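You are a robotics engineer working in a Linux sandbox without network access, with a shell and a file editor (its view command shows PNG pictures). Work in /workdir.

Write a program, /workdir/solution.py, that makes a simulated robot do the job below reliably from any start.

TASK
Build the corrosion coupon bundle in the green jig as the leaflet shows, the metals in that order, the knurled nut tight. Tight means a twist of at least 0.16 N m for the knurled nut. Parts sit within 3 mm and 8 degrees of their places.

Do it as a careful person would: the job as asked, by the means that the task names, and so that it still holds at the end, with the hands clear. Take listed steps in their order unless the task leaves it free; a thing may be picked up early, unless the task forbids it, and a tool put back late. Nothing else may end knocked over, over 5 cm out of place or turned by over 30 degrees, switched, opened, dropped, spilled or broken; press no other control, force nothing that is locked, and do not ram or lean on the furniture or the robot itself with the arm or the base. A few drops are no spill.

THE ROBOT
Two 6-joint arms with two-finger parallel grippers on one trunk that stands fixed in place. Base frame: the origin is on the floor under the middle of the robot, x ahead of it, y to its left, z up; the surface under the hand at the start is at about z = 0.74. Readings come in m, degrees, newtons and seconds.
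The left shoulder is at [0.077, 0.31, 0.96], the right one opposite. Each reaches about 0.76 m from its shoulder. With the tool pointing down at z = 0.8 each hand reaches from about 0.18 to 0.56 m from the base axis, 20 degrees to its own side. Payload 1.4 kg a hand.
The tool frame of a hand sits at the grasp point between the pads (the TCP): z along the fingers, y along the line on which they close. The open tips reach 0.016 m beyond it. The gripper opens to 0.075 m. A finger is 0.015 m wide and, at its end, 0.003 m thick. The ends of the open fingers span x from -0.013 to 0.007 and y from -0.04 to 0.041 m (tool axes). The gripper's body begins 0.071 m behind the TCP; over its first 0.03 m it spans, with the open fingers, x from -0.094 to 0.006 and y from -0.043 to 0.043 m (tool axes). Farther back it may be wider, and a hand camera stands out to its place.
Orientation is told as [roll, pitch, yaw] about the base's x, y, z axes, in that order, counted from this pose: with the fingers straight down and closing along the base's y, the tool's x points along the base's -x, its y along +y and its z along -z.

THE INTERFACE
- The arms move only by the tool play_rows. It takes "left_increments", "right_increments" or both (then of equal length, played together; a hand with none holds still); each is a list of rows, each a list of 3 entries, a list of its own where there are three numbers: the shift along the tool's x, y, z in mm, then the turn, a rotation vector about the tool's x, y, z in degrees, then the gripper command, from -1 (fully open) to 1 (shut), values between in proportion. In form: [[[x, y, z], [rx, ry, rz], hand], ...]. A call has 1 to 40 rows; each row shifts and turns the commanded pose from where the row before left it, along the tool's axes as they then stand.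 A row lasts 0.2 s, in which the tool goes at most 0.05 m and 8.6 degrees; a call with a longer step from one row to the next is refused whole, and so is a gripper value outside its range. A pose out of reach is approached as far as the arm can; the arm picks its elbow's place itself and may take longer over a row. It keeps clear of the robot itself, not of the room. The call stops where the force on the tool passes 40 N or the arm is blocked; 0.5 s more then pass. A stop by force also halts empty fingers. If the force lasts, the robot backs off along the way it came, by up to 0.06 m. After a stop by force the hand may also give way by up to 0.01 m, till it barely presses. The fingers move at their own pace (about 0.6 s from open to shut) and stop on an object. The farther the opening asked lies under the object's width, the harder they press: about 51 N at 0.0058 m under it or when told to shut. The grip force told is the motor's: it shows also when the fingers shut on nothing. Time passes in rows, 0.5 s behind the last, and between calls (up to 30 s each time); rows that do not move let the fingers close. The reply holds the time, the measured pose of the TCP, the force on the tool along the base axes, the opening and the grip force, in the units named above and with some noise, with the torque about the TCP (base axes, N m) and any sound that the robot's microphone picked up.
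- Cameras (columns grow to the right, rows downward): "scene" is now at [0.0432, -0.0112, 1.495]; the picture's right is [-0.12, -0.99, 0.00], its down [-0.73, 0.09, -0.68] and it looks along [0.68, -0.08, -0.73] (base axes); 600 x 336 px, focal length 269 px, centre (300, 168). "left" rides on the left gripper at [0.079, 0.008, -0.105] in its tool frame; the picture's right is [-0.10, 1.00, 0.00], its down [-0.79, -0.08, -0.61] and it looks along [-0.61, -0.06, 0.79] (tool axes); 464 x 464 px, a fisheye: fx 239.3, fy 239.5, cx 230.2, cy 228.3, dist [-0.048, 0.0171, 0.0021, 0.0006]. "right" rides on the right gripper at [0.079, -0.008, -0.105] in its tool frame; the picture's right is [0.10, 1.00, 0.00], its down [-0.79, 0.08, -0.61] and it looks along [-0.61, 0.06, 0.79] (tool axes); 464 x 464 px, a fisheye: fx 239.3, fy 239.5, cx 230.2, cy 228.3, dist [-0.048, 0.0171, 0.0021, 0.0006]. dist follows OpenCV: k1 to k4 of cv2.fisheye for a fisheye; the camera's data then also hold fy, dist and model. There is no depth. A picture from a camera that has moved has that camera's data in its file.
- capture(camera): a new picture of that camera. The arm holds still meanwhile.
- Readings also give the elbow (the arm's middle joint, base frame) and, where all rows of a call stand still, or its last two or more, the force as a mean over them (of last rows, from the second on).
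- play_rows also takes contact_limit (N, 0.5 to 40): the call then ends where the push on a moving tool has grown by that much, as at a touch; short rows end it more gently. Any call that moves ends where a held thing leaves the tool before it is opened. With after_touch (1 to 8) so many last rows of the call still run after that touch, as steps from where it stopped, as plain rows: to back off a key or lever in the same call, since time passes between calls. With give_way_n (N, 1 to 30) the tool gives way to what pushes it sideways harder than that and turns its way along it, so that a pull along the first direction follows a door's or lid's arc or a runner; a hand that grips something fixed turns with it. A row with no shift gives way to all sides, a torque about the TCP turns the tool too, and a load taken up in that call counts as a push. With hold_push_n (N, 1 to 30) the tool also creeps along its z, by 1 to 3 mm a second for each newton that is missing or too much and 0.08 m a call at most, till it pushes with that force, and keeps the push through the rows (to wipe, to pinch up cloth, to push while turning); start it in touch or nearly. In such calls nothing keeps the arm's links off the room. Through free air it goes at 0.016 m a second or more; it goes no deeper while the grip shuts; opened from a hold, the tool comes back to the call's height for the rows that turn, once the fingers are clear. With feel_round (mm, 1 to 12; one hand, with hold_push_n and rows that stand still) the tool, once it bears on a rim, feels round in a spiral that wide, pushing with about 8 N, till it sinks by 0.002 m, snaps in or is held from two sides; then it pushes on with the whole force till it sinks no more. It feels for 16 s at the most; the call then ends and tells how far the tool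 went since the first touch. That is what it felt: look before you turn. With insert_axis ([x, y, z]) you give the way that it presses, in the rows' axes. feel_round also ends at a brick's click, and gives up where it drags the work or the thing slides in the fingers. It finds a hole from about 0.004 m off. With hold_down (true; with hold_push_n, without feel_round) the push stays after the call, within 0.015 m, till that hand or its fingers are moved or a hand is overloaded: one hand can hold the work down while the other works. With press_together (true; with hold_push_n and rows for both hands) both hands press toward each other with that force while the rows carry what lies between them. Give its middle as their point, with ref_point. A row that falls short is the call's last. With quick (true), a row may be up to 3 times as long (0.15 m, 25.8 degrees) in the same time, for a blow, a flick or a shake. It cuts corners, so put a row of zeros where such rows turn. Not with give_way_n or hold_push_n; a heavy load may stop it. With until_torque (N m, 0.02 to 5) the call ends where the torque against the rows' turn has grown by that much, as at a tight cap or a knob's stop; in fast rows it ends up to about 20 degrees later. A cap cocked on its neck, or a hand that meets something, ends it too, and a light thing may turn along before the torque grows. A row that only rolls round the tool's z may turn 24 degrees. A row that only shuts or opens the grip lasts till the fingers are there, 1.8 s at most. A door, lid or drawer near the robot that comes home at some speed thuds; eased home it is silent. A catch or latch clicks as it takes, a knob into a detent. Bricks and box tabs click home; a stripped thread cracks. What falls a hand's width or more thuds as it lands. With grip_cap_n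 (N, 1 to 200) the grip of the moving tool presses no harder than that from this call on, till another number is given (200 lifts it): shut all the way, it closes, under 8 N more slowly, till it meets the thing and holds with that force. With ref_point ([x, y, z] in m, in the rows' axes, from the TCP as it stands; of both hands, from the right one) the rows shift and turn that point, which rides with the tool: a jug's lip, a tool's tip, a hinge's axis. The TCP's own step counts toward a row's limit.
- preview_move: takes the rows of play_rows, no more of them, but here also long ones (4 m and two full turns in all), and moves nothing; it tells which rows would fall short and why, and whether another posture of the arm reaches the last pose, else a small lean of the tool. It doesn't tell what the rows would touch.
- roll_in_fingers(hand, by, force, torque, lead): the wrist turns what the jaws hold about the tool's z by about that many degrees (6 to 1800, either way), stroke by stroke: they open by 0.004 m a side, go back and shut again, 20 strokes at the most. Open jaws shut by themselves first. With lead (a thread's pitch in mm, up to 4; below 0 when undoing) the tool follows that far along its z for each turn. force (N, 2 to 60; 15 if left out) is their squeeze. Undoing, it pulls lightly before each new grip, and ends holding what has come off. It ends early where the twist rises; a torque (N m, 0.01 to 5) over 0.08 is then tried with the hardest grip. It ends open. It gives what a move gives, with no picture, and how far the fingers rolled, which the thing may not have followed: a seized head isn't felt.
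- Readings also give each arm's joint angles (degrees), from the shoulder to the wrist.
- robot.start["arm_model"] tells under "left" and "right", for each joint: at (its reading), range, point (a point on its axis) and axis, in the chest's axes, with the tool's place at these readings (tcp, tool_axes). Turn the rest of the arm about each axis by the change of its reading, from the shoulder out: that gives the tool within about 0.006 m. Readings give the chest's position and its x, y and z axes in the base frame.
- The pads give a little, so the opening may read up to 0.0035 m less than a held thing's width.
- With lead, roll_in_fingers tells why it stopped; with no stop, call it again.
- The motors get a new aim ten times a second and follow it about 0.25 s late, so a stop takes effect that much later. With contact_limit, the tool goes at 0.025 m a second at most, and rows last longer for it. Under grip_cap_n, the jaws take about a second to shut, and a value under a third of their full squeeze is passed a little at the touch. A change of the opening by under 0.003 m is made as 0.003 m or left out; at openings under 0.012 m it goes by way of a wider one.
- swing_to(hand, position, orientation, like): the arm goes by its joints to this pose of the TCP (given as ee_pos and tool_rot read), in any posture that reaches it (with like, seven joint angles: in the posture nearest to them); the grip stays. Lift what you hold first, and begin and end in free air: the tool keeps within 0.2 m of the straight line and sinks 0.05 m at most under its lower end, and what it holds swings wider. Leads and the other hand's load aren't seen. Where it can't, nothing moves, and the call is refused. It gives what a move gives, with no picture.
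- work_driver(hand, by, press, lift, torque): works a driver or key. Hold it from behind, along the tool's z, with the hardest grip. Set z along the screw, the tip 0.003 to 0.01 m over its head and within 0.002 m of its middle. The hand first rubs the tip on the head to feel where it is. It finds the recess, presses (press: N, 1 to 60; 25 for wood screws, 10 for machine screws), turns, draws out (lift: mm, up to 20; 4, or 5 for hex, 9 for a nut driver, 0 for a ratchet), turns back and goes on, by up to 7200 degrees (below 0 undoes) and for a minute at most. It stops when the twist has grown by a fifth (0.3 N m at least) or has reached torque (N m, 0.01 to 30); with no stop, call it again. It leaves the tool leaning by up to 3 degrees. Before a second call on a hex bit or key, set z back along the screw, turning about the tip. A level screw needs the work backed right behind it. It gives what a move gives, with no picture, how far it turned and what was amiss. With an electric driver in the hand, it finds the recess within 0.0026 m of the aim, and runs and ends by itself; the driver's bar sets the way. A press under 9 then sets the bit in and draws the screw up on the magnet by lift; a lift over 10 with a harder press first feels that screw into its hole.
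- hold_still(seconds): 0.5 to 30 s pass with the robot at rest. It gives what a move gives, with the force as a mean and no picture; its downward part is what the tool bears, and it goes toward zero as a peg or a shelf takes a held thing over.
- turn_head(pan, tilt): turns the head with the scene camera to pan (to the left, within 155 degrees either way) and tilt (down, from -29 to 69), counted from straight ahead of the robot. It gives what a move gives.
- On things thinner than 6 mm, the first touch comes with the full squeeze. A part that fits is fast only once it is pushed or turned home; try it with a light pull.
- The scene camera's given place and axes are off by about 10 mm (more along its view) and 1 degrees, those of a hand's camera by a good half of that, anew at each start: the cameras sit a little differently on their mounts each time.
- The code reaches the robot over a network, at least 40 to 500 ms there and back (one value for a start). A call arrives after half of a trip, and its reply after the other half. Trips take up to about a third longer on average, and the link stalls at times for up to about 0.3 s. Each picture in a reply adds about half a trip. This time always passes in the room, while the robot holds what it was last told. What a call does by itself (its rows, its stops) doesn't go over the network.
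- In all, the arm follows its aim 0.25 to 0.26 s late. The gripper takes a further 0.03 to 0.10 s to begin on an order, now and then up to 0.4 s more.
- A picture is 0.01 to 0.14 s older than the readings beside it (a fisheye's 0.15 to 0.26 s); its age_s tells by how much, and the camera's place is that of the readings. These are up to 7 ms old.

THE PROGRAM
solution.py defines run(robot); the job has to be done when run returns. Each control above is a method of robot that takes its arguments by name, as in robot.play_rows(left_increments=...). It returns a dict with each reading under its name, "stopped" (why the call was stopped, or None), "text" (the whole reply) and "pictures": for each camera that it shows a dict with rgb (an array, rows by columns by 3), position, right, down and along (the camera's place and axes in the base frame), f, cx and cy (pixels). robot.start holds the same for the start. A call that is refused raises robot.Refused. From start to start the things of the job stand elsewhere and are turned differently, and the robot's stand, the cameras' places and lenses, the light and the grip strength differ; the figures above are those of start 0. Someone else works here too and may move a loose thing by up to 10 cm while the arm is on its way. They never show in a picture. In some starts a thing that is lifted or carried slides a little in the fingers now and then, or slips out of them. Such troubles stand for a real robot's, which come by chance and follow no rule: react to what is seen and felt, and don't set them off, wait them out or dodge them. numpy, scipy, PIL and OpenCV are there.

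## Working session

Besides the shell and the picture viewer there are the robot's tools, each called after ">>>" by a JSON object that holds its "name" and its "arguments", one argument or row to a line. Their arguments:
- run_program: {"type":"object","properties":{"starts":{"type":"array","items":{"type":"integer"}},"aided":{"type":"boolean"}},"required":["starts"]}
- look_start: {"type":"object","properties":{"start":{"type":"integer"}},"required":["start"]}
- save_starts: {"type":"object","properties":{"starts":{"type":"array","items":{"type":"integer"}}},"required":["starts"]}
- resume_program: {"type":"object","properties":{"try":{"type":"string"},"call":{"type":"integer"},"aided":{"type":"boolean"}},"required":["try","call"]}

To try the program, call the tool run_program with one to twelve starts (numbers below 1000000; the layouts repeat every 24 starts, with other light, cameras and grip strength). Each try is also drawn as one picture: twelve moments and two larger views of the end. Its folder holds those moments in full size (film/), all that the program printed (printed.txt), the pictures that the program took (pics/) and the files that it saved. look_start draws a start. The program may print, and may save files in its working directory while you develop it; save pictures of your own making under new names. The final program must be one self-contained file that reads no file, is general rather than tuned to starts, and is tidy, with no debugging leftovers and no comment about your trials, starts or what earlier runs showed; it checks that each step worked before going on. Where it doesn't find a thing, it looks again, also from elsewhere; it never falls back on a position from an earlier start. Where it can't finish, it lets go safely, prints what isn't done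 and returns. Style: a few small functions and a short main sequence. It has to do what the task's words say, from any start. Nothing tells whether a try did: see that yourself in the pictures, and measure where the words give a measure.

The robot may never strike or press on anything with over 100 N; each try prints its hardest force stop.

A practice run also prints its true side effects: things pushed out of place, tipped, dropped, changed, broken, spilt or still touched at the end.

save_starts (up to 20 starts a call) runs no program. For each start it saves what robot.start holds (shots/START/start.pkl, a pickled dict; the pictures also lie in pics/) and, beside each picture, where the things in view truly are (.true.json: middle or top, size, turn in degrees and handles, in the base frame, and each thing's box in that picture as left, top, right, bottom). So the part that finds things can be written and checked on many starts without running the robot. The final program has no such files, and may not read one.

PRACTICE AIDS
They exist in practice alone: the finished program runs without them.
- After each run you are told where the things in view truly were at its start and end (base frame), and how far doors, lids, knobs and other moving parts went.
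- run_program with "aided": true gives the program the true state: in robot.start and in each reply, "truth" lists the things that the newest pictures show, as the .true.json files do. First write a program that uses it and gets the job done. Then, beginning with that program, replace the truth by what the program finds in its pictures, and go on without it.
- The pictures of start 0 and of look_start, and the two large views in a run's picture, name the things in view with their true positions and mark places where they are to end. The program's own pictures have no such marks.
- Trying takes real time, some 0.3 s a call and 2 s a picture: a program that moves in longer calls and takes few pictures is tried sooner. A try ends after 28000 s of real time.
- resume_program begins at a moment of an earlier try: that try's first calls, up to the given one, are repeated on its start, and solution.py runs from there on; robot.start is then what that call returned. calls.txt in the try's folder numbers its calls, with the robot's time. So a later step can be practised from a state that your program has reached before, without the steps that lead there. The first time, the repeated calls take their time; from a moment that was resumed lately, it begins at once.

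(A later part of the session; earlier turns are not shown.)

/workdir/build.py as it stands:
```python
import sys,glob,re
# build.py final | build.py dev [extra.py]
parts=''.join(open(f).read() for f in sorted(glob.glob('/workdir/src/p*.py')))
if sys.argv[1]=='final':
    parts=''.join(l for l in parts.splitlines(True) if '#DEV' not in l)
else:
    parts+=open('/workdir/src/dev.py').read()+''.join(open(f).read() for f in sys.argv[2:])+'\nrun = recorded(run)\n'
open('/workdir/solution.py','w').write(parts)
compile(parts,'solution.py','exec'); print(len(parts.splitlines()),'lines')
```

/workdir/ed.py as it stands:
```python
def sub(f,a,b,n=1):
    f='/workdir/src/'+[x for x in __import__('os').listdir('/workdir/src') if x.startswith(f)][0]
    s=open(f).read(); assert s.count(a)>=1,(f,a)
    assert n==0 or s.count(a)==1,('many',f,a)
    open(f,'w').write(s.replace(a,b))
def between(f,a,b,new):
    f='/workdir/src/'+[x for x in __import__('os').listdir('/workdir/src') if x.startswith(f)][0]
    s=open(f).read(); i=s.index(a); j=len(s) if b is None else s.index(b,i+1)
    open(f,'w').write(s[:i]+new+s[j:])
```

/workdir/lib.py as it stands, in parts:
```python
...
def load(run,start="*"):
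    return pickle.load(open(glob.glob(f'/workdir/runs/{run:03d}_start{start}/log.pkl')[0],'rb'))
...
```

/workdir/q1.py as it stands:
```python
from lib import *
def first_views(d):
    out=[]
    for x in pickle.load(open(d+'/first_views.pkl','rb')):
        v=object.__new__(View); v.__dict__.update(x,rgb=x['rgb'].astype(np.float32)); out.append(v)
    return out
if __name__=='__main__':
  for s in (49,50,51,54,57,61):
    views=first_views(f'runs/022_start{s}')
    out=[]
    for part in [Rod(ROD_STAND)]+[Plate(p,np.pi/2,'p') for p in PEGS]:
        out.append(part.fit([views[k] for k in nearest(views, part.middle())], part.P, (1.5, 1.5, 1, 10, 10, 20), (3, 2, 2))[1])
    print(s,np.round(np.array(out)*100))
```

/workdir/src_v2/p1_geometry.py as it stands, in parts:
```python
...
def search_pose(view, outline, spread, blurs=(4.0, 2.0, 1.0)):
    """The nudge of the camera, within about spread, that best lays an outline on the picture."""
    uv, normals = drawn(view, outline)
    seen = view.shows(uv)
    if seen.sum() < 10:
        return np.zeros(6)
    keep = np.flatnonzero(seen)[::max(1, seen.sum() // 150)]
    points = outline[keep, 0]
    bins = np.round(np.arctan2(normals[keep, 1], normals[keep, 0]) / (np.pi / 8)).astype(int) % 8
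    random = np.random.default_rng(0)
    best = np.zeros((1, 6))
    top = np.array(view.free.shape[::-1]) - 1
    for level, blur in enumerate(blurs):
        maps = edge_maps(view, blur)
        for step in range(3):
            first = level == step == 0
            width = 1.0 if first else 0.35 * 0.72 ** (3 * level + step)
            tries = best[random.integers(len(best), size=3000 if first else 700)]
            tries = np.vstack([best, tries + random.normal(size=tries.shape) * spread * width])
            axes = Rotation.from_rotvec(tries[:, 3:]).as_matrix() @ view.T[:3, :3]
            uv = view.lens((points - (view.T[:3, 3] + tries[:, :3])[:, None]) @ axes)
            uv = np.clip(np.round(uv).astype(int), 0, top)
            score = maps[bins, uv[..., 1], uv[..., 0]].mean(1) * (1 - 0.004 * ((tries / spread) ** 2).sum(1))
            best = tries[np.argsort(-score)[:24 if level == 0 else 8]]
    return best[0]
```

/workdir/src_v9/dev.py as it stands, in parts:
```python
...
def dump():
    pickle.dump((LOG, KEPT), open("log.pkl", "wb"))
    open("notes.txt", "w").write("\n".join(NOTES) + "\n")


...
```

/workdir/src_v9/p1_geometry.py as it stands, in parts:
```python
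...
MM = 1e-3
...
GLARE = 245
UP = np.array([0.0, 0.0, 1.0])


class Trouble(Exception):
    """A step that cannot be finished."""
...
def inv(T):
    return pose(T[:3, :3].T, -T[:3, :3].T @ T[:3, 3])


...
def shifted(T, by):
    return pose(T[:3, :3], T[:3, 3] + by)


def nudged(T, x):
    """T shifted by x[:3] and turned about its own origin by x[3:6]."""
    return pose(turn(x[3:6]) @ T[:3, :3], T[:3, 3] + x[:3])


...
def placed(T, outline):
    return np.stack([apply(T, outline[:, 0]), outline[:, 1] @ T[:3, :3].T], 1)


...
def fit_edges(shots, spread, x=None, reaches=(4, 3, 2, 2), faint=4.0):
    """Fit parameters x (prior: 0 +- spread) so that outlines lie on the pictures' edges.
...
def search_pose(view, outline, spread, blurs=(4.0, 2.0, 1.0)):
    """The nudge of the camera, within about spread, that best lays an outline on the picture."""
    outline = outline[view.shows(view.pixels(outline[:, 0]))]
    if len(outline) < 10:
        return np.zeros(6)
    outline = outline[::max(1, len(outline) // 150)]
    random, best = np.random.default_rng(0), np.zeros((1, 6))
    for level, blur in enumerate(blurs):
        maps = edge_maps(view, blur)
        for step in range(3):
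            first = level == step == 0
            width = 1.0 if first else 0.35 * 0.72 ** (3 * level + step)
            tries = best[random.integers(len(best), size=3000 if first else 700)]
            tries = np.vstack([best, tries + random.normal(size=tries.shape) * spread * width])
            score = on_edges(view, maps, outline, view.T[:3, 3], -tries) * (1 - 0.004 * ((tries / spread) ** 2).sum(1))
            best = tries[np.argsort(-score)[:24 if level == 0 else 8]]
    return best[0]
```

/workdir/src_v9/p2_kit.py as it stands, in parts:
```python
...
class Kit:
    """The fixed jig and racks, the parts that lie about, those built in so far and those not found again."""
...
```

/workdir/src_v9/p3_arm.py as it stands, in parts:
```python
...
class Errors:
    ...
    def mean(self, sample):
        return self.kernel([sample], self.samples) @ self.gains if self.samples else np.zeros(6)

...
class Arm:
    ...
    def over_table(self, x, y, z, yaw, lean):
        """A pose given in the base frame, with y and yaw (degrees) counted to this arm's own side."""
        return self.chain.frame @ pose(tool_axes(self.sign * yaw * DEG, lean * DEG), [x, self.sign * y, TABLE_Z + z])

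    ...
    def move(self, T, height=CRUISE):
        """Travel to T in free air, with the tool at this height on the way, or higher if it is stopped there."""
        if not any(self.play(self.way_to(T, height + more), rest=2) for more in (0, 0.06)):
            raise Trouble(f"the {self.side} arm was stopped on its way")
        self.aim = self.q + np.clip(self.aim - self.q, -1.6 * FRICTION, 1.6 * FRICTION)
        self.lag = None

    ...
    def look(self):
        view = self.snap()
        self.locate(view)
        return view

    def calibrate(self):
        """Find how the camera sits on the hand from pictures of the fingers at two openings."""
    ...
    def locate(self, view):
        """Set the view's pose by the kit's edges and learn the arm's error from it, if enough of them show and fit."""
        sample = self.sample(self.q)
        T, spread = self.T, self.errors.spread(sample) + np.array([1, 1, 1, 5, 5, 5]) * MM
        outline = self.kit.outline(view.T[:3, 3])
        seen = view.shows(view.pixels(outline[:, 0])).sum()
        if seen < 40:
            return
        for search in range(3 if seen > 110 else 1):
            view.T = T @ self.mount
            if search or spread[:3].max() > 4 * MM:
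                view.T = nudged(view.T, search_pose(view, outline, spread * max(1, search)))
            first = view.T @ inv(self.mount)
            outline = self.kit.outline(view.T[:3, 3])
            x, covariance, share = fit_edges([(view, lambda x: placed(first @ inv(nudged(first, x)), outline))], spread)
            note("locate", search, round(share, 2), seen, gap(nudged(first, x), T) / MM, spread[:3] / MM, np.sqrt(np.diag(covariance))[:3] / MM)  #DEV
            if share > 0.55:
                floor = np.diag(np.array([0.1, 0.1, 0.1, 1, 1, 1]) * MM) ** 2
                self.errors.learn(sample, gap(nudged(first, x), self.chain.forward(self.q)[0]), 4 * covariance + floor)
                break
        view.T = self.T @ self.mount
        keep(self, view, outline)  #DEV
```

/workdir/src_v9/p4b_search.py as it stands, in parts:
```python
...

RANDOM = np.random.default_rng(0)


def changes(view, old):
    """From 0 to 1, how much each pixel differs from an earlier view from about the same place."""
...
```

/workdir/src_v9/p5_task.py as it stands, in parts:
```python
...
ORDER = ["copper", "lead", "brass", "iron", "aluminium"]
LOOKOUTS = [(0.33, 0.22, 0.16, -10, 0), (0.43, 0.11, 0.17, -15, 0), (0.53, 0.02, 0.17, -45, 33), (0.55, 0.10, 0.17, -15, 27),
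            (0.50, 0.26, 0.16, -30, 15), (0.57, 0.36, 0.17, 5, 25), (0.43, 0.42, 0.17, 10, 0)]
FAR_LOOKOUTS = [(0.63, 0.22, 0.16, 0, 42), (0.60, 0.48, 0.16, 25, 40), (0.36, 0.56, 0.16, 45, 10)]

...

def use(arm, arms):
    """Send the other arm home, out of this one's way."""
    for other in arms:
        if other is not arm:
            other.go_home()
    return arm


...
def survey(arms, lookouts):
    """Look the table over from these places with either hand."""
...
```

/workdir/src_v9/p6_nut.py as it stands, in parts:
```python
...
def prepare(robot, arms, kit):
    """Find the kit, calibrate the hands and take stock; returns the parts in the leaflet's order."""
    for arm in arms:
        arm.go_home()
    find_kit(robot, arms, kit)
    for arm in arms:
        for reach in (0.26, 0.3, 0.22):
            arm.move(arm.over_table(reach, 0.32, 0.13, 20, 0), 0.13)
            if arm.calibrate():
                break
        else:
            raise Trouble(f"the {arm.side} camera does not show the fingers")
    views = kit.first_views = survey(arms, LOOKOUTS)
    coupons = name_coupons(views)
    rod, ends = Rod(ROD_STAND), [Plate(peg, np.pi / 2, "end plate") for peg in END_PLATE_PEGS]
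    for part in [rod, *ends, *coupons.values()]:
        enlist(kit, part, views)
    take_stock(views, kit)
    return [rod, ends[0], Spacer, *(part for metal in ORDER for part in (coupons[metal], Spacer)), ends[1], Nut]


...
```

View /workdir/v/a.png

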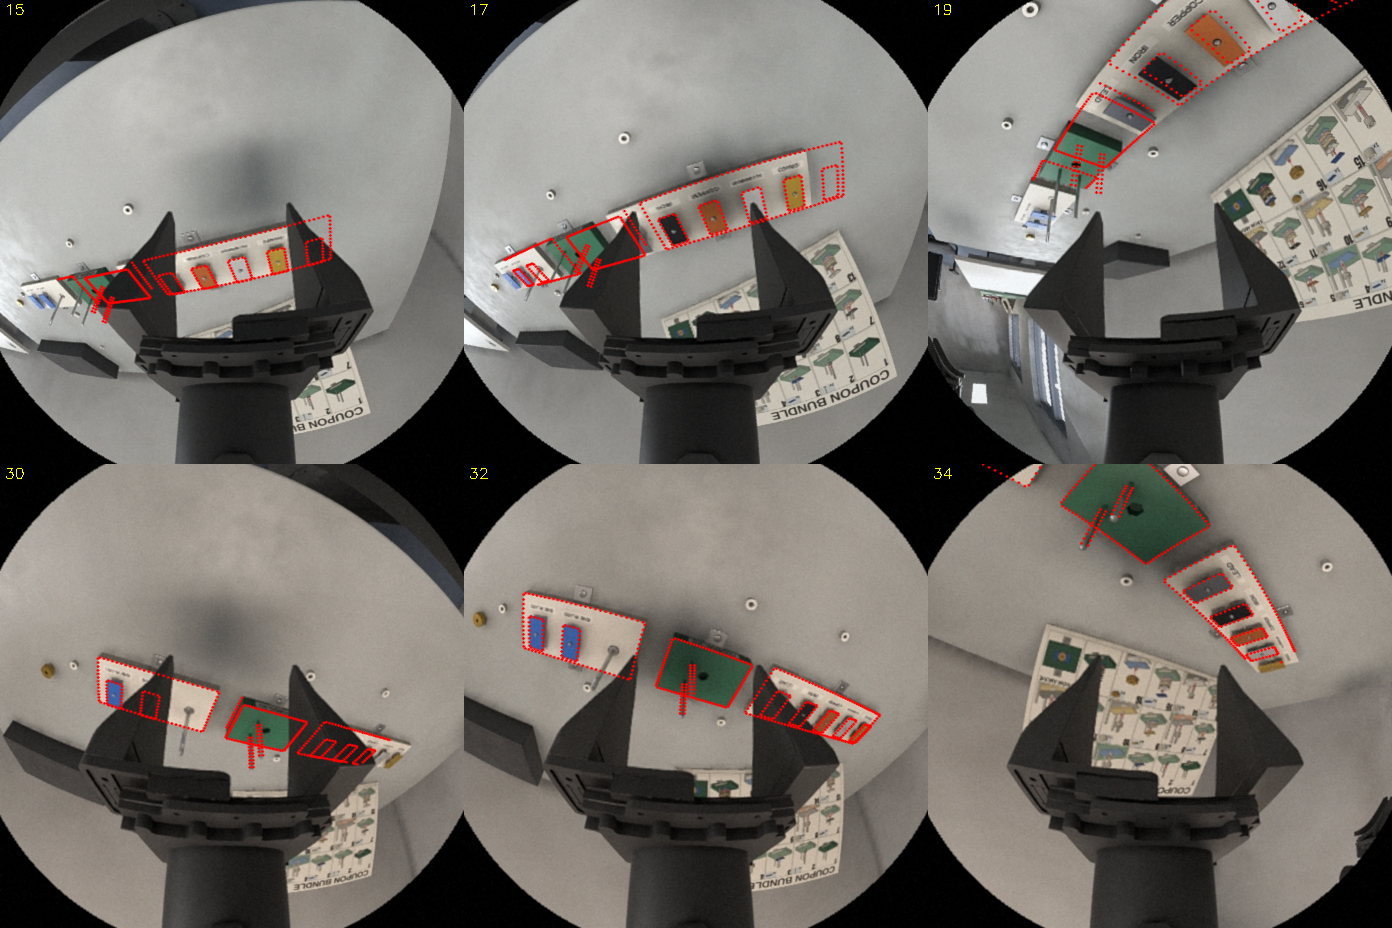

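```bash
cd /workdir && cat > fl1.py <<'E'
from q1 import *
import sys
from multiprocessing import Pool
cv2.setNumThreads(1)
log,kept=load(33,149); MOUNT={k['side']:k['mount'] for k in kept}; del log,kept
spread=np.array([23,21,14.5,47,72,63])*MM
kit=Kit()
def attempt(view,T,mount,centre,sp):
    view.T=shifted(T,centre)@mount
    outline=kit.outline(view.T[:3,3])
    view.T=nudged(view.T,search_pose(view,outline,sp))
    first=view.T@inv(mount); outline=kit.outline(view.T[:3,3])
    x,c,share=fit_edges([(view,lambda x: placed(first@inv(nudged(first,x)),outline))],spread)
    return share,nudged(first,x)
def one(d):
    vs=first_views(d); rng=np.random.default_rng(abs(hash(d))%1000); out=[]
    for side in (0,1):
        mount=MOUNT[('left','right')[side]]
        for k in (0,1,2):
            v=vs[7*side+k]; true=v.T@inv(mount)
            for rep in range(2):
                T=nudged(true,rng.normal(size=6)*np.array([20,19,3,38,48,58])*MM)
                r=[attempt(v,T,mount,np.array(c)*MM,spread*s) for c,s in (((0,0,0),1),((0,0,0),2),((0,30,0),.7),((0,-30,0),.7),((30,0,0),.7),((-30,0,0),.7))]
                out.append((d,side,k,[(s,np.linalg.norm((P-true)[:3,3])/MM) for s,P in r]))
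    return out
ds=[d for d in sorted(glob.glob('runs/033*')+glob.glob('runs/032*')) if not d.endswith(('149','161'))]
with Pool(2) as p: res=sum(p.map(one,ds,1),[])
pickle.dump(res,open('fl1.pkl','wb'))
E
export OMP_NUM_THREADS=1; time python fl1.py
```

```text
real	6m24.115s
user	12m14.625s
sys	0m20.750s
```

```bash
cd /workdir && python - <<'E'
import pickle,numpy as np
res=pickle.load(open('fl1.pkl','rb'))
for k in (0,1,2):
  for side in (0,1):
    R=[r[3] for r in res if r[2]==k and r[1]==side]
    A=np.array(R)
    first=(A[:,0,1]>4).mean()
    b=A[np.arange(len(A)),A[:,:,0].argmax(1)]
    wrong=A[A[:,:,1]>15][:,0]
    print(k,side,len(A),'first wrong %.2f'%first,'each',np.round((A[:,:,1]>4).mean(0),2),'best wrong',(b[:,1]>4).sum(),np.round(b[b[:,1]>4],2).tolist(),'min good best %.2f'%b[b[:,1]<=4,0].min(),'max wrong share',np.round(np.sort(wrong)[-4:],2))
E
```

```text
0 0 44 first wrong 0.20 each [0.2  0.23 0.43 0.3  0.2  0.27] best wrong 5 [[0.8, 54.05], [0.46, 20.35], [0.84, 7.6], [0.91, 6.86], [0.9, 7.06]] min good best 0.82 max wrong share [0.81 0.83 0.83 0.87]
0 1 44 first wrong 0.23 each [0.23 0.39 0.5  0.41 0.3  0.25] best wrong 4 [[0.74, 10.55], [0.71, 8.75], [0.83, 6.51], [0.68, 12.9]] min good best 0.81 max wrong share [0.74 0.75 0.79 0.81]
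1 0 44 first wrong 0.00 each [0.   0.   0.16 0.09 0.14 0.05] best wrong 0 [] min good best 0.81 max wrong share [0.5  0.51 0.52 0.53]
1 1 44 first wrong 0.02 each [0.02 0.05 0.2  0.09 0.09 0.11] best wrong 0 [] min good best 0.77 max wrong share [0.51 0.51 0.52 0.59]
2 0 44 first wrong 0.00 each [0.   0.   0.09 0.14 0.07 0.05] best wrong 0 [] min good best 0.83 max wrong share [0.15 0.51 0.53]
2 1 44 first wrong 0.05 each [0.05 0.05 0.14 0.23 0.11 0.07] best wrong 1 [[0.78, 5.42]] min good best 0.75 max wrong share [0.58 0.59 0.59 0.6 ]
```

```bash
cd /workdir && sed -n 48,75p src/p4b_search.py && python - <<'E'
from ed import *
between('p5','LOOKOUTS = [','FAR_LOOKOUTS','''LOOKOUTS = [(0.43, 0.11, 0.17, -15, 0), (0.53, 0.02, 0.17, -45, 33), (0.55, 0.10, 0.17, -15, 27), (0.50, 0.26, 0.16, -30, 15),
            (0.57, 0.36, 0.17, 5, 25), (0.43, 0.42, 0.17, 10, 0), (0.33, 0.22, 0.16, -10, 0)]
''')
sub('p1','''UP = np.array([0.0, 0.0, 1.0])
''','''UP = np.array([0.0, 0.0, 1.0])
RANDOM = np.random.default_rng(0)
''')
sub('p4b','''RANDOM = np.random.default_rng(0)


''','')
sub('p1','random, best = np.random.default_rng(0), np.zeros((1, 6))','best = np.zeros((1, 6))')
sub('p1','best[random.integers','best[RANDOM.integers')
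sub('p1','tries + random.normal','tries + RANDOM.normal')
sub('p3','''            if share > 0.55:
''','''            if share > (0.55 if self.errors.samples else 0.7):
''')
sub('p5','''def use(arm, arms):''','''def get_ready(arm):
    """Calibrate the hand's camera, then learn roughly how far the arm is off from a place that shows the jig well."""
    for reach in (0.26, 0.3, 0.22):
        arm.move(arm.over_table(reach, 0.32, 0.13, 20, 0), 0.13)
        if arm.calibrate():
            break
    else:
        raise Trouble(f"the {arm.side} camera does not show the fingers")
    for lookout in 2 * LOOKOUTS[:3]:
        arm.move(arm.over_table(*lookout))
        arm.look()
        if arm.errors.samples:
            return
    raise Trouble(f"the {arm.side} camera does not show the jig")


def use(arm, arms):''')
between('p6','''    for arm in arms:
        for reach in''','    coupons = name_coupons','''    views = kit.first_views
    for arm in arms:
        get_ready(use(arm, arms))
        views += survey([arm], LOOKOUTS)
''')
E
sed -n '/^def prepare/,/^def clear_hands/p' src/p6_nut.py; head -8 src/p4b_search.py
```

```text
def likely_poses(views, coarse, fine, kit, part, cluster):
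    """The few poses of a part, about a cluster of points, that suit the edge maps best."""
    poses = []
    for R in part.rests():
        P = pose(R, -part.middle(pose(R)))
        shifts = np.maximum(cluster, [-np.inf, -np.inf, -apply(P, part.hull())[:, 2].min()])
        poses.append(best_near(views, coarse, part, shifted(P, shifts.mean(0)), part.leeway * 0.8, shifts - shifts.mean(0)))
    for maps, width, kept in ((coarse, 1, 20), (fine, 0.8, 16), (fine, 0.6, 12), (fine, 0.5, 8), (fine, 0.3, 5), (fine, 0.15, 3)):
        poses = sorted((scored for scored in poses if not kit.explains(part, scored[1])), key=lambda scored: -scored[0])[:kept]
        poses = [best_near(views, maps, part, P, part.leeway * width) for _, P in poses]
    return poses


def stray_pose(views, kit, part, near, least):
    """A score and the pose in which a part, lost near a place, has come to lie; the pose is None if none scores least."""
    changed = [changes(*pair) for pair in zip(views, kit.first_views)]
    coarse, fine = ([edge_maps(view, blur, change) + 0.2 * cv2.GaussianBlur(change, (0, 0), blur)
                     for view, change in zip(views, changed)] for blur in (2.5, 1.0))
    best = (least, None)
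    found = []  #DEV
    for cluster in islice(changed_places(views, changed, near), 60):
        chosen = nearest(views, cluster.mean(0))
        showing, *maps = ([column[k] for k in chosen] for column in (views, coarse, fine))
        for score, P in likely_poses(showing, *maps, kit, part, cluster):
            P, share = part.fit(showing, P, (2, 2, 2, 80, 80, 80), (3, 2, 2))
            afloat = kit.afloat(part, P)
            score *= part.likeness(showing, P) / min(1 + (afloat / (6 * MM)) ** 4, 2.5)
            score *= 0.75 ** part.misses(P) / (1 + np.linalg.norm((part.middle(P) - near)[:2]) / (0.4 + 8 * near[2]))
def prepare(robot, arms, kit):
    """Find the kit, calibrate the hands and take stock; returns the parts in the leaflet's order."""
    for arm in arms:
        arm.go_home()
    find_kit(robot, arms, kit)
    views = kit.first_views
    for arm in arms:
        get_ready(use(arm, arms))
        views += survey([arm], LOOKOUTS)
    coupons = name_coupons(views)
    rod, ends = Rod(ROD_STAND), [Plate(peg, np.pi / 2, "end plate") for peg in END_PLATE_PEGS]
    for part in [rod, *ends, *coupons.values()]:
        enlist(kit, part, views)
    take_stock(views, kit)
    return [rod, ends[0], Spacer, *(part for metal in ORDER for part in (coupons[metal], Spacer)), ends[1], Nut]


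def clear_hands(arms, kit):


# ---------------------------------------------------------------- a part that has gone astray

def changes(view, old):
    """From 0 to 1, how much each pixel differs from an earlier view from about the same place."""
    uv = old.pixels(view.on_level(np.indices(view.free.shape)[::-1].transpose(1, 2, 0), 0.01))
    now, then = (cv2.GaussianBlur(np.log(rgb + 20), (0, 0), 0.8) for rgb in (view.rgb, old.sample(uv)))
```

```bash
cd /workdir && python build.py dev && python -c "import solution"
```

```text
1901 lines
```

>>> {"name": "run_program", "arguments": {
  "starts": [149,166,167,168,169,170,171,172,173,174,175,176],
  "aided": true
}}

```text
start 149: the program ran to its end; ended at 1358 s after 638 calls; force stops 0; side effects: none; picture: runs/034_start149/film.png
truly, at the start (base frame, m): tie rod middle [0.511, -0.225, 0.79], turned -90.0 degrees; end plate middle [0.511, -0.285, 0.766], turned 0.0 degrees; copper coupon middle [0.511, 0.135, 0.766], turned 0.0 degrees; spacer middle [0.496, -0.428, 0.744], turned 36.0 degrees; lead coupon middle [0.511, 0.019, 0.766], turned 0.0 degrees; brass coupon middle [0.511, 0.251, 0.766], turned 0.0 degrees; spacer middle [0.393, -0.082, 0.744], turned -38.0 degrees; iron coupon middle [0.511, 0.077, 0.766], turned 0.0 degrees; spacer middle [0.37, 0.069, 0.744], turned 153.0 degrees; aluminium coupon middle [0.511, 0.193, 0.766], turned 0.0 degrees; end plate middle [0.511, -0.343, 0.766], turned 0.0 degrees; knurled nut middle [0.525, -0.491, 0.746], turned 94.0 degrees
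truly, at the end (base frame, m): end plate middle [0.505, -0.1, 0.762], turned -91.0 degrees; copper coupon middle [0.505, -0.1, 0.773], turned 90.0 degrees; lead coupon middle [0.505, -0.1, 0.784], turned 90.0 degrees; brass coupon middle [0.505, -0.1, 0.795], turned 92.0 degrees; iron coupon middle [0.505, -0.1, 0.806], turned 92.0 degrees; aluminium coupon middle [0.505, -0.1, 0.817], turned 91.0 degrees; end plate middle [0.505, -0.101, 0.828], turned 92.0 degrees; knurled nut middle [0.505, -0.1, 0.837], turned 148.0 degrees
The bundle is built and the nut is tight.
calls 639 real s 2728 cpu 263

start 166: the program ran to its end; ended at 1602 s after 713 calls; force stops 0; side effects: none; picture: runs/034_start166/film.png
truly, at the start (base frame, m): tie rod middle [0.511, -0.125, 0.79], turned -90.0 degrees; end plate middle [0.511, -0.185, 0.766], turned 0.0 degrees; spacer middle [0.397, -0.027, 0.744], turned 78.0 degrees; copper coupon middle [0.511, 0.235, 0.766], turned 0.0 degrees; lead coupon middle [0.511, 0.119, 0.766], turned 0.0 degrees; brass coupon middle [0.511, 0.351, 0.766], turned 0.0 degrees; spacer middle [0.571, 0.407, 0.744], turned -69.0 degrees; iron coupon middle [0.511, 0.177, 0.766], turned 0.0 degrees; aluminium coupon middle [0.511, 0.293, 0.766], turned 0.0 degrees; spacer middle [0.349, 0.237, 0.744], turned 17.0 degrees; end plate middle [0.511, -0.243, 0.766], turned 0.0 degrees; knurled nut middle [0.61, -0.258, 0.746], turned -18.0 degrees
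truly, at the end (base frame, m): tie rod middle [0.505, 0.0, 0.795], turned -94.0 degrees; end plate middle [0.505, 0.0, 0.762], turned -90.0 degrees; copper coupon middle [0.505, 0.0, 0.773], turned 91.0 degrees; lead coupon middle [0.505, 0.0, 0.784], turned 91.0 degrees; spacer middle [0.505, 0.0, 0.823], turned -4.0 degrees; brass coupon middle [0.505, 0.0, 0.795], turned -89.0 degrees; iron coupon middle [0.505, 0.0, 0.806], turned 92.0 degrees; aluminium coupon middle [0.505, 0.0, 0.817], turned 92.0 degrees; end plate middle [0.505, 0.0, 0.828], turned -88.0 degrees; knurled nut middle [0.505, 0.0, 0.837], turned 14.0 degrees
The bundle is built and the nut is tight.
calls 714 real s 3462 cpu 258

start 167: the program ran to its end; ended at 1351 s after 636 calls; force stops 0; side effects: none; picture: runs/034_start167/film.png
truly, at the start (base frame, m): tie rod middle [0.511, -0.275, 0.79], turned -90.0 degrees; end plate middle [0.511, -0.335, 0.766], turned 0.0 degrees; spacer middle [0.433, -0.423, 0.744], turned 92.0 degrees; copper coupon middle [0.511, 0.085, 0.766], turned 0.0 degrees; lead coupon middle [0.511, -0.031, 0.766], turned 0.0 degrees; brass coupon middle [0.511, 0.201, 0.766], turned 0.0 degrees; iron coupon middle [0.511, 0.027, 0.766], turned 0.0 degrees; spacer middle [0.337, -0.067, 0.744], turned 178.0 degrees; aluminium coupon middle [0.511, 0.143, 0.766], turned 0.0 degrees; end plate middle [0.511, -0.393, 0.766], turned 0.0 degrees; knurled nut middle [0.44, -0.577, 0.746], turned 20.0 degrees
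truly, at the end (base frame, m): tie rod middle [0.505, -0.15, 0.795], turned -94.0 degrees; end plate middle [0.505, -0.15, 0.762], turned 90.0 degrees; copper coupon middle [0.505, -0.15, 0.773], turned 90.0 degrees; lead coupon middle [0.505, -0.15, 0.784], turned -90.0 degrees; brass coupon middle [0.505, -0.15, 0.795], turned 90.0 degrees; spacer middle [0.505, -0.15, 0.823], turned -75.0 degrees; iron coupon middle [0.505, -0.15, 0.806], turned -89.0 degrees; aluminium coupon middle [0.505, -0.15, 0.817], turned 93.0 degrees; end plate middle [0.504, -0.15, 0.828], turned 93.0 degrees; knurled nut middle [0.505, -0.15, 0.837], turned 69.0 degrees
The bundle is built and the nut is tight.
calls 637 real s 2768 cpu 183

start 168: the program ran to its end; ended at 1180 s after 568 calls; force stops 0; side effects: none; picture: runs/034_start168/film.png
truly, at the start (base frame, m): tie rod middle [0.511, -0.175, 0.79], turned -90.0 degrees; end plate middle [0.511, -0.235, 0.766], turned 0.0 degrees; copper coupon middle [0.511, 0.185, 0.766], turned 0.0 degrees; spacer middle [0.444, -0.379, 0.744], turned -129.0 degrees; lead coupon middle [0.511, 0.069, 0.766], turned 0.0 degrees; spacer middle [0.42, -0.276, 0.744], turned -74.0 degrees; brass coupon middle [0.511, 0.301, 0.766], turned 0.0 degrees; iron coupon middle [0.511, 0.127, 0.766], turned 0.0 degrees; spacer middle [0.409, -0.002, 0.744], turned -167.0 degrees; aluminium coupon middle [0.511, 0.243, 0.766], turned 0.0 degrees; end plate middle [0.511, -0.293, 0.766], turned 0.0 degrees; knurled nut middle [0.591, -0.136, 0.746], turned -152.0 degrees
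truly, at the end (base frame, m): tie rod middle [0.505, -0.05, 0.795], turned -94.0 degrees; end plate middle [0.505, -0.05, 0.762], turned -89.0 degrees; copper coupon middle [0.505, -0.051, 0.773], turned 92.0 degrees; lead coupon middle [0.505, -0.05, 0.784], turned 92.0 degrees; brass coupon middle [0.505, -0.05, 0.795], turned -89.0 degrees; iron coupon middle [0.505, -0.05, 0.806], turned 91.0 degrees; aluminium coupon middle [0.505, -0.05, 0.817], turned 91.0 degrees; end plate middle [0.505, -0.05, 0.828], turned -90.0 degrees; knurled nut middle [0.505, -0.05, 0.837], turned -144.0 degrees
The bundle is built and the nut is tight.
calls 569 real s 3014 cpu 159

start 169: the program ran to its end; ended at 1067 s after 539 calls; force stops 0; side effects: none; picture: runs/034_start169/film.png
truly, at the start (base frame, m): tie rod middle [0.511, -0.125, 0.79], turned -90.0 degrees; end plate middle [0.511, -0.185, 0.766], turned 0.0 degrees; copper coupon middle [0.511, 0.235, 0.766], turned 0.0 degrees; spacer middle [0.521, -0.468, 0.744], turned 165.0 degrees; lead coupon middle [0.511, 0.119, 0.766], turned 0.0 degrees; spacer middle [0.427, -0.085, 0.744], turned 135.0 degrees; brass coupon middle [0.511, 0.351, 0.766], turned 0.0 degrees; iron coupon middle [0.511, 0.177, 0.766], turned 0.0 degrees; spacer middle [0.41, 0.012, 0.744], turned 55.0 degrees; aluminium coupon middle [0.511, 0.293, 0.766], turned 0.0 degrees; end plate middle [0.511, -0.243, 0.766], turned 0.0 degrees; knurled nut middle [0.398, -0.284, 0.746], turned -117.0 degrees
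truly, at the end (base frame, m): tie rod middle [0.505, 0.0, 0.795], turned -89.0 degrees; end plate middle [0.505, 0.0, 0.762], turned -92.0 degrees; spacer middle [0.505, 0.0, 0.811], turned -159.0 degrees; copper coupon middle [0.505, 0.0, 0.773], turned 88.0 degrees; spacer middle [0.505, 0.0, 0.789], turned -169.0 degrees; lead coupon middle [0.505, 0.0, 0.784], turned 89.0 degrees; spacer middle [0.505, 0.0, 0.767], turned 97.0 degrees; brass coupon middle [0.505, 0.0, 0.795], turned -92.0 degrees; spacer middle [0.505, 0.0, 0.8], turned 75.0 degrees; iron coupon middle [0.505, 0.0, 0.806], turned 88.0 degrees; spacer middle [0.505, 0.0, 0.778], turned 14.0 degrees; aluminium coupon middle [0.505, 0.0, 0.817], turned -92.0 degrees; spacer middle [0.505, 0.0, 0.823], turned 5.0 degrees; end plate middle [0.505, 0.001, 0.828], turned -91.0 degrees; knurled nut middle [0.505, 0.0, 0.837], turned -74.0 degrees
The bundle is built and the nut is tight.
calls 540 real s 2765 cpu 135

start 170: the program ran to its end; ended at 1221 s after 529 calls; force stops 0; side effects: none; picture: runs/034_start170/film.png
truly, at the start (base frame, m): tie rod middle [0.511, -0.125, 0.79], turned -90.0 degrees; end plate middle [0.511, -0.185, 0.766], turned 0.0 degrees; copper coupon middle [0.511, 0.235, 0.766], turned 0.0 degrees; spacer middle [0.565, -0.346, 0.744], turned 141.0 degrees; lead coupon middle [0.511, 0.119, 0.766], turned 0.0 degrees; brass coupon middle [0.511, 0.351, 0.766], turned 0.0 degrees; spacer middle [0.341, 0.343, 0.744], turned 20.0 degrees; iron coupon middle [0.511, 0.177, 0.766], turned 0.0 degrees; spacer middle [0.351, 0.106, 0.744], turned -114.0 degrees; aluminium coupon middle [0.511, 0.293, 0.766], turned 0.0 degrees; spacer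 middle [0.518, 0.469, 0.744], turned -106.0 degrees; end plate middle [0.511, -0.243, 0.766], turned 0.0 degrees; knurled nut middle [0.378, -0.162, 0.746], turned 164.0 degrees
truly, at the end (base frame, m): end plate middle [0.505, 0.0, 0.762], turned -89.0 degrees; copper coupon middle [0.505, 0.0, 0.773], turned 90.0 degrees; lead coupon middle [0.505, -0.001, 0.784], turned 90.0 degrees; brass coupon middle [0.505, 0.0, 0.795], turned -89.0 degrees; iron coupon middle [0.505, 0.0, 0.806], turned 90.0 degrees; aluminium coupon middle [0.505, 0.0, 0.817], turned 90.0 degrees; end plate middle [0.505, 0.0, 0.828], turned -91.0 degrees; knurled nut middle [0.505, 0.0, 0.837], turned -163.0 degrees
The bundle is built and the nut is tight.
calls 530 real s 2732 cpu 131

start 171: the program ran to its end; ended at 1122 s after 528 calls; force stops 0; side effects: none; picture: runs/034_start171/film.png
truly, at the start (base frame, m): tie rod middle [0.511, -0.075, 0.79], turned -90.0 degrees; end plate middle [0.511, -0.135, 0.766], turned 0.0 degrees; copper coupon middle [0.511, 0.285, 0.766], turned 0.0 degrees; spacer middle [0.463, 0.112, 0.744], turned -14.0 degrees; lead coupon middle [0.511, 0.169, 0.766], turned 0.0 degrees; spacer middle [0.365, -0.243, 0.744], turned -146.0 degrees; brass coupon middle [0.511, 0.401, 0.766], turned 0.0 degrees; spacer middle [0.415, 0.022, 0.744], turned 67.0 degrees; iron coupon middle [0.511, 0.227, 0.766], turned 0.0 degrees; spacer middle [0.363, 0.063, 0.744], turned 147.0 degrees; aluminium coupon middle [0.511, 0.343, 0.766], turned 0.0 degrees; spacer middle [0.39, 0.235, 0.744], turned 154.0 degrees; end plate middle [0.511, -0.193, 0.766], turned 0.0 degrees; knurled nut middle [0.3, -0.19, 0.746],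 turned -98.0 degrees
truly, at the end (base frame, m): end plate middle [0.505, 0.05, 0.762], turned -89.0 degrees; copper coupon middle [0.505, 0.05, 0.773], turned 91.0 degrees; lead coupon middle [0.505, 0.049, 0.784], turned 92.0 degrees; brass coupon middle [0.505, 0.049, 0.795], turned -88.0 degrees; iron coupon middle [0.505, 0.049, 0.806], turned 92.0 degrees; aluminium coupon middle [0.505, 0.05, 0.817], turned -88.0 degrees; end plate middle [0.506, 0.05, 0.828], turned -90.0 degrees; knurled nut middle [0.505, 0.05, 0.837], turned -64.0 degrees
The bundle is built and the nut is tight.
calls 529 real s 2854 cpu 139

start 172: the program ran to its end; ended at 1198 s after 570 calls; force stops 0; side effects: none; picture: runs/034_start172/film.png
truly, at the start (base frame, m): tie rod middle [0.511, -0.075, 0.79], turned -90.0 degrees; end plate middle [0.511, -0.135, 0.766], turned 0.0 degrees; copper coupon middle [0.511, 0.285, 0.766], turned 0.0 degrees; spacer middle [0.428, 0.1, 0.744], turned -83.0 degrees; lead coupon middle [0.511, 0.169, 0.766], turned 0.0 degrees; spacer middle [0.413, -0.262, 0.744], turned 125.0 degrees; brass coupon middle [0.511, 0.401, 0.766], turned 0.0 degrees; iron coupon middle [0.511, 0.227, 0.766], turned 0.0 degrees; spacer middle [0.425, 0.33, 0.744], turned -1.0 degrees; aluminium coupon middle [0.511, 0.343, 0.766], turned 0.0 degrees; end plate middle [0.511, -0.193, 0.766], turned 0.0 degrees; knurled nut middle [0.572, -0.011, 0.746], turned -122.0 degrees
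truly, at the end (base frame, m): end plate middle [0.505, 0.05, 0.762], turned -90.0 degrees; copper coupon middle [0.505, 0.05, 0.773], turned 90.0 degrees; lead coupon middle [0.505, 0.05, 0.784], turned 90.0 degrees; brass coupon middle [0.505, 0.05, 0.795], turned -90.0 degrees; iron coupon middle [0.505, 0.05, 0.806], turned 90.0 degrees; aluminium coupon middle [0.505, 0.05, 0.817], turned -89.0 degrees; end plate middle [0.505, 0.05, 0.828], turned -89.0 degrees; knurled nut middle [0.505, 0.05, 0.837], turned -146.0 degrees
The bundle is built and the nut is tight.
calls 571 real s 2547 cpu 139

start 173: the program ran to its end; ended at 1422 s after 695 calls; force stops 0; side effects: none; picture: runs/034_start173/film.png
truly, at the start (base frame, m): tie rod middle [0.511, -0.225, 0.79], turned -90.0 degrees; end plate middle [0.511, -0.285, 0.766], turned 0.0 degrees; copper coupon middle [0.511, 0.135, 0.766], turned 0.0 degrees; spacer middle [0.496, -0.428, 0.744], turned 36.0 degrees; lead coupon middle [0.511, 0.019, 0.766], turned 0.0 degrees; brass coupon middle [0.511, 0.251, 0.766], turned 0.0 degrees; spacer middle [0.393, -0.082, 0.744], turned -38.0 degrees; iron coupon middle [0.511, 0.077, 0.766], turned 0.0 degrees; spacer middle [0.37, 0.069, 0.744], turned 153.0 degrees; aluminium coupon middle [0.511, 0.193, 0.766], turned 0.0 degrees; end plate middle [0.511, -0.343, 0.766], turned 0.0 degrees; knurled nut middle [0.525, -0.491, 0.746], turned 94.0 degrees
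truly, at the end (base frame, m): tie rod middle [0.505, -0.1, 0.795], turned -94.0 degrees; end plate middle [0.505, -0.1, 0.762], turned -90.0 degrees; copper coupon middle [0.505, -0.1, 0.773], turned 91.0 degrees; lead coupon middle [0.505, -0.1, 0.784], turned 92.0 degrees; brass coupon middle [0.505, -0.1, 0.795], turned 91.0 degrees; iron coupon middle [0.505, -0.1, 0.806], turned 91.0 degrees; aluminium coupon middle [0.505, -0.1, 0.817], turned 91.0 degrees; end plate middle [0.505, -0.1, 0.828], turned 92.0 degrees; knurled nut middle [0.505, -0.1, 0.837], turned 160.0 degrees
The bundle is built and the nut is tight.
calls 696 real s 2951 cpu 278

start 174: the program ran to its end; ended at 1797 s after 728 calls; force stops 0; side effects: none; picture: runs/034_start174/film.png
truly, at the start (base frame, m): tie rod middle [0.511, -0.225, 0.79], turned -90.0 degrees; end plate middle [0.511, -0.285, 0.766], turned 0.0 degrees; copper coupon middle [0.511, 0.135, 0.766], turned 0.0 degrees; lead coupon middle [0.511, 0.019, 0.766], turned 0.0 degrees; brass coupon middle [0.511, 0.251, 0.766], turned 0.0 degrees; spacer middle [0.35, 0.166, 0.744], turned -149.0 degrees; iron coupon middle [0.511, 0.077, 0.766], turned 0.0 degrees; aluminium coupon middle [0.511, 0.193, 0.766], turned 0.0 degrees; spacer middle [0.403, -0.082, 0.744], turned 175.0 degrees; end plate middle [0.511, -0.343, 0.766], turned 0.0 degrees; knurled nut middle [0.447, -0.494, 0.746], turned -168.0 degrees
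truly, at the end (base frame, m): end plate middle [0.505, -0.1, 0.762], turned -89.0 degrees; copper coupon middle [0.505, -0.1, 0.773], turned 92.0 degrees; lead coupon middle [0.505, -0.1, 0.784], turned 92.0 degrees; spacer middle [0.505, -0.1, 0.823], turned 54.0 degrees; brass coupon middle [0.505, -0.1, 0.795], turned 92.0 degrees; iron coupon middle [0.505, -0.1, 0.806], turned 91.0 degrees; aluminium coupon middle [0.505, -0.1, 0.817], turned 91.0 degrees; end plate middle [0.505, -0.1, 0.828], turned 90.0 degrees; knurled nut middle [0.505, -0.1, 0.837], turned -106.0 degrees
The bundle is built and the nut is tight.
calls 729 real s 3489 cpu 227

start 175: the program ran to its end; ended at 1185 s after 567 calls; force stops 0; side effects: none; picture: runs/034_start175/film.png
truly, at the start (base frame, m): tie rod middle [0.511, -0.175, 0.79], turned -90.0 degrees; end plate middle [0.511, -0.235, 0.766], turned 0.0 degrees; spacer middle [0.389, -0.443, 0.744], turned -91.0 degrees; copper coupon middle [0.511, 0.185, 0.766], turned 0.0 degrees; lead coupon middle [0.511, 0.069, 0.766], turned 0.0 degrees; brass coupon middle [0.511, 0.301, 0.766], turned 0.0 degrees; spacer middle [0.596, 0.314, 0.744], turned 60.0 degrees; iron coupon middle [0.511, 0.127, 0.766], turned 0.0 degrees; spacer middle [0.399, -0.111, 0.744], turned 117.0 degrees; aluminium coupon middle [0.511, 0.243, 0.766], turned 0.0 degrees; spacer middle [0.327, 0.145, 0.744], turned -141.0 degrees; end plate middle [0.511, -0.293, 0.766], turned 0.0 degrees; knurled nut middle [0.613, -0.146, 0.746], turned -19.0 degrees
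truly, at the end (base frame, m): tie rod middle [0.505, -0.05, 0.795], turned -94.0 degrees; end plate middle [0.505, -0.05, 0.762], turned -91.0 degrees; copper coupon middle [0.505, -0.05, 0.773], turned 88.0 degrees; lead coupon middle [0.505, -0.05, 0.784], turned 90.0 degrees; spacer middle [0.505, -0.05, 0.823], turned 27.0 degrees; brass coupon middle [0.505, -0.05, 0.795], turned 90.0 degrees; iron coupon middle [0.505, -0.05, 0.806], turned 90.0 degrees; aluminium coupon middle [0.505, -0.05, 0.817], turned 90.0 degrees; end plate middle [0.504, -0.05, 0.828], turned 91.0 degrees; knurled nut middle [0.505, -0.05, 0.837], turned 0.0 degrees
The bundle is built and the nut is tight.
calls 568 real s 2736 cpu 126

start 176: the program ran to its end; ended at 1388 s after 677 calls; force stops 0; side effects: none; picture: runs/034_start176/film.png
truly, at the start (base frame, m): tie rod middle [0.511, -0.275, 0.79], turned -90.0 degrees; end plate middle [0.511, -0.335, 0.766], turned 0.0 degrees; spacer middle [0.438, -0.217, 0.744], turned 75.0 degrees; copper coupon middle [0.511, 0.085, 0.766], turned 0.0 degrees; spacer middle [0.398, -0.221, 0.744], turned 120.0 degrees; lead coupon middle [0.511, -0.031, 0.766], turned 0.0 degrees; brass coupon middle [0.511, 0.201, 0.766], turned 0.0 degrees; spacer middle [0.53, -0.226, 0.744], turned 100.0 degrees; iron coupon middle [0.511, 0.027, 0.766], turned 0.0 degrees; aluminium coupon middle [0.511, 0.143, 0.766], turned 0.0 degrees; end plate middle [0.511, -0.393, 0.766], turned 0.0 degrees; knurled nut middle [0.47, -0.595, 0.746], turned -3.0 degrees
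truly, at the end (base frame, m): tie rod middle [0.505, -0.15, 0.795], turned -94.0 degrees; end plate middle [0.505, -0.15, 0.762], turned 92.0 degrees; copper coupon middle [0.505, -0.15, 0.773], turned 91.0 degrees; lead coupon middle [0.505, -0.15, 0.784], turned -88.0 degrees; spacer middle [0.505, -0.15, 0.811], turned -75.0 degrees; brass coupon middle [0.505, -0.15, 0.795], turned 92.0 degrees; iron coupon middle [0.505, -0.15, 0.806], turned -88.0 degrees; spacer middle [0.505, -0.15, 0.823], turned 36.0 degrees; aluminium coupon middle [0.505, -0.15, 0.817], turned 92.0 degrees; end plate middle [0.505, -0.15, 0.828], turned 92.0 degrees; knurled nut middle [0.505, -0.15, 0.837], turned 46.0 degrees
The bundle is built and the nut is tight.
calls 678 real s 2688 cpu 213
```

```bash
cd /workdir && cat st.py && python st.py 34 2>&1 | cut -c1-420
```

```text
# st.py run...: how many attempts the insertions took, and the events of each try
import sys,glob,re,collections
for run in sys.argv[1:]:
    H=collections.defaultdict(collections.Counter)
    for d in sorted(glob.glob(f'runs/{int(run):03d}_*')):
        ev=[];name=None;last=None
        try: L=open(d+'/notes.txt').read().splitlines()
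        except Exception: continue
        for l in L:
            w=l.split()
            if len(w)<2: continue
            if w[1]=='PLAN': name=w[2] if w[2] in('spacer','tie','knurled') else 'plate'
            if w[1]=='entered': last=int(w[2])
            if w[1]=='lowered':
                H[name][last]+=1
                if last>2: ev.append(f'{name}x{last}{w[0]}')
            if w[1] in('LOST','GONE','TROUBLE','DRAW','FERRY','FOUND'): ev.append(w[1]+':'+w[2][:4]+w[0])
            if w[1]=='BROKEN' and not any(k in l for k in('torque grew','changed by as much','left the tool')): ev.append('BROKEN'+w[0])
            if w[1]=='SEATED':
                sh=float([x for x in w[2:6] if re.match(r'^[01]\.\d',x)][0])
                if sh<(0.45 if name=='plate' else 0.6): ev.append(f'seat{sh}{name}{w[0]}')
            if l.endswith('SLID'): ev.append('SLID'+w[0])
            if w[1]=='TWIST': ev.append('twist%.2f'%float(w[2]))
            if w[1]=='TOP': ev.append('top%.0f'%float(l.split(']')[2].split()[0]))
            if 'Traceback' in l: ev.append('EXC')
        print(d[5:],'strokes',sum('knot 4' in l for l in L)-2,'k0',sum('knot 0' in l for l in L)-2,' '.join(ev))
    for k,v in H.items(): print(k,sorted(v.items()))
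034_start149 strokes 20 k0 23 FERRY:copp[115] FERRY:lead[180] FERRY:bras[250] FERRY:iron[317] FERRY:alum[378] DRAW:spac[416] FERRY:spac[435] twist0.26 top2
034_start166 strokes 23 k0 28 GONE:spac[188] FOUND:spac[219] DRAW:spac[322] FERRY:spac[341] DRAW:spac[424] DRAW:spac[444] FERRY:spac[465] platex3[555] twist0.27 top2
034_start167 strokes 19 k0 22 FERRY:copp[118] FERRY:bras[241] FERRY:spac[337] FERRY:alum[382] FERRY:spac[425] twist0.31 top3
034_start168 strokes 21 k0 27 FERRY:spac[289] FERRY:spac[358] twist0.27 top1
034_start169 strokes 21 k0 27 seat0.58spacer[301] FERRY:spac[326] twist0.28 top-1
034_start170 strokes 22 k0 24 twist0.27 top-1
034_start171 strokes 20 k0 23 twist0.28 top-0
034_start172 strokes 19 k0 23 platex3[305] FERRY:spac[358] twist0.28 top1
034_start173 strokes 19 k0 25 FERRY:copp[111] FERRY:lead[194] FERRY:bras[267] FERRY:iron[338] FERRY:alum[403] DRAW:spac[447] DRAW:spac[468] FERRY:spac[485] twist0.27 top1
034_start174 strokes 19 k0 28 SLID[55] FERRY:copp[116] FERRY:lead[186] SLID[247] FERRY:bras[268] FERRY:iron[339] GONE:spac[387] FOUND:spac[418] FERRY:alum[444] DRAW:spac[487] FERRY:spac[505] twist0.28 top0
034_start175 strokes 23 k0 26 GONE:spac[240] FOUND:spac[272] twist0.28 top1
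034_start176 strokes 19 k0 23 FERRY:copp[111] GONE:copp[135] FOUND:copp[167] FERRY:bras[271] FERRY:spac[362] FERRY:alum[416] FERRY:spac[473] twist0.28 top1
tie [(0, 12)]
plate [(0, 78), (1, 3), (2, 1), (3, 2)]
spacer [(0, 70), (1, 2)]
knurled [(0, 11), (1, 1)]
```

```bash
cd /workdir && cat > sv.py <<'E'
import glob,re,sys
for f in sorted(sum((glob.glob('runs/%03d*/notes.txt'%int(r)) for r in sys.argv[1:]),[])):
    L=[l for l in open(f)]
    k=[i for i,l in enumerate(L) if 'colours' in l][0]
    calls={}
    for l in L[:k]:
        m=re.match(r'\[(\d+)\] locate (\d) ([\d.]+) (\d+) \[(.*?)\] \[(.*?)\]',l)
        if m: calls.setdefault(int(m[1]),[]).append((float(m[3]),int(m[4]),[float(x) for x in m[5].split()],[float(x) for x in m[6].split()]))
    first=[(c,v) for c,v in calls.items() if v[0][3][0]>15]
    sh=[v[-1][0] for c,v in calls.items()]
    print(f[5:-10].ljust(14),' | '.join('%d:%.2f y%+.0f'%(len(v),v[-1][0],v[-1][2][1]) for c,v in first).ljust(30),' '.join('%2d'%(100*s) for s in sh), L[k][L[k].index('colours')+7:].strip(), sum(' stock spacer' in l for l in L), [l.split()[-1] for l in L if 'TWIST' in l])
E
python sv.py 34
```

```text
034_start149   1:0.90 y+29 | 1:0.81 y+33      90 90 91 93 92 85 84 90 81 81 80 81 89 93 90 88 [-4.6 -1.5 45.8 -3.4 10.4] [-10.9  -8.8  43.1  -3.3  53. ] [ -51.3 -125.1  -45.4    7.9  -15.4] 6 ['0.26249999999999996']
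034_start166   1:0.91 y-6 | 1:0.87 y-4        91 89 89 94 89 88 88 92 87 86 87 89 86 94 95 96 [-4.  -2.3 28.2 -9.5  8.9] [-9.3 -9.2 34.7 -7.2 48.5] [ -51.7 -125.4  -26.1   13.6  -13.4] 6 ['0.27']
034_start167   1:0.94 y-5 | 1:0.88 y-0        94 93 91 92 92 86 84 91 88 86 80 84 87 93 90 82 [-3.8 -2.7 42.9 -4.6 11.6] [-10.2 -10.3  42.2  -5.5  63.7] [ -44.8 -119.8  -35.9    9.   -15.1] 6 ['0.3125']
034_start168   1:0.92 y+12 | 1:0.79 y+18      92 91 85 90 89 93 91 92 79 77 75 87 90 90 86 94 [ -4.8  -3.8  37.1 -14.6   9.3] [-10.6  -9.6  31.6  -5.5  47.4] [ -42.6 -114.8  -32.6   18.8  -14.3] 6 ['0.2675']
034_start169   1:0.90 y+6 | 1:0.88 y+2        90 91 90 93 89 90 86 89 88 83 86 82 80 94 92 98 [ -4.5  -3.9  31.4 -15.3   9.1] [-9.7 -9.9 35.3 -5.1 39.9] [ -48.8 -122.5  -24.6   21.   -11.7] 6 ['0.27749999999999997']
034_start170   1:0.90 y-2 | 1:0.83 y+4        90 88 86 91 87 90 86 91 83 84 84 88 84 99 95 93 [ -3.4  -0.1  33.2 -15.2  11.2] [-9.  -9.4 39.1 -3.1 46.2] [ -49.2 -123.3  -28.8   20.8  -14.4] 6 ['0.27']
034_start171   1:0.82 y-12 | 1:0.86 y-20      82 85 75 90 90 86 89 93 86 83 89 90 86 90 95 90 [ -4.2  -2.3  28.1 -18.7  12.1] [ -8.5  -8.9  28.3 -10.8  58.7] [ -51.9 -126.7  -19.6   23.7  -15.9] 6 ['0.285']
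034_start172   1:0.82 y-11 | 1:0.82 y-10      82 83 88 92 89 94 84 86 82 84 85 89 83 82 90 87 [ -4.6  -4.   13.5 -17.3   8.2] [-10.5  -9.6  15.6  -7.9  53.2] [ -45.  -116.1   -4.6   23.5  -14.2] 6 ['0.275']
034_start173   1:0.89 y-6 | 1:0.85 y-2        89 94 97 96 88 85 89 93 85 82 87 84 86 95 92 91 [-4.8 -4.2 39.2 -9.7 10.4] [-9.6 -9.3 38.2 -4.6 58. ] [ -38.  -115.4  -45.2   14.3  -14.5] 6 ['0.26999999999999996']
034_start174   1:0.89 y+16 | 1:0.86 y+9       89 87 87 89 90 90 88 89 86 83 80 82 90 92 85 88 [-4.2 -2.6 38.9 -8.9 11.2] [-10.7 -10.6  41.   -5.3  57.9] [ -39.7 -117.1  -36.5   14.   -15.4] 6 ['0.2775']
034_start175   1:0.91 y-10 | 1:0.78 y-6       91 92 88 91 93 83 84 89 78 83 75 76 90 85 86 88 [-4.7 -2.4 40.7 -8.8  9.2] [-10.2  -9.3  37.2  -5.6  49.8] [ -43.1 -115.9  -37.5   13.6  -13.2] 6 ['0.2775']
034_start176   1:0.92 y+16 | 1:0.85 y+28      92 93 87 88 91 87 89 95 85 85 82 84 88 94 88 84 [-4.9 -3.3 36.5 -9.  11.6] [-11.5 -10.   46.   -9.   56.9] [ -43.4 -117.3  -38.3   11.1  -16.6] 6 ['0.2775']
```

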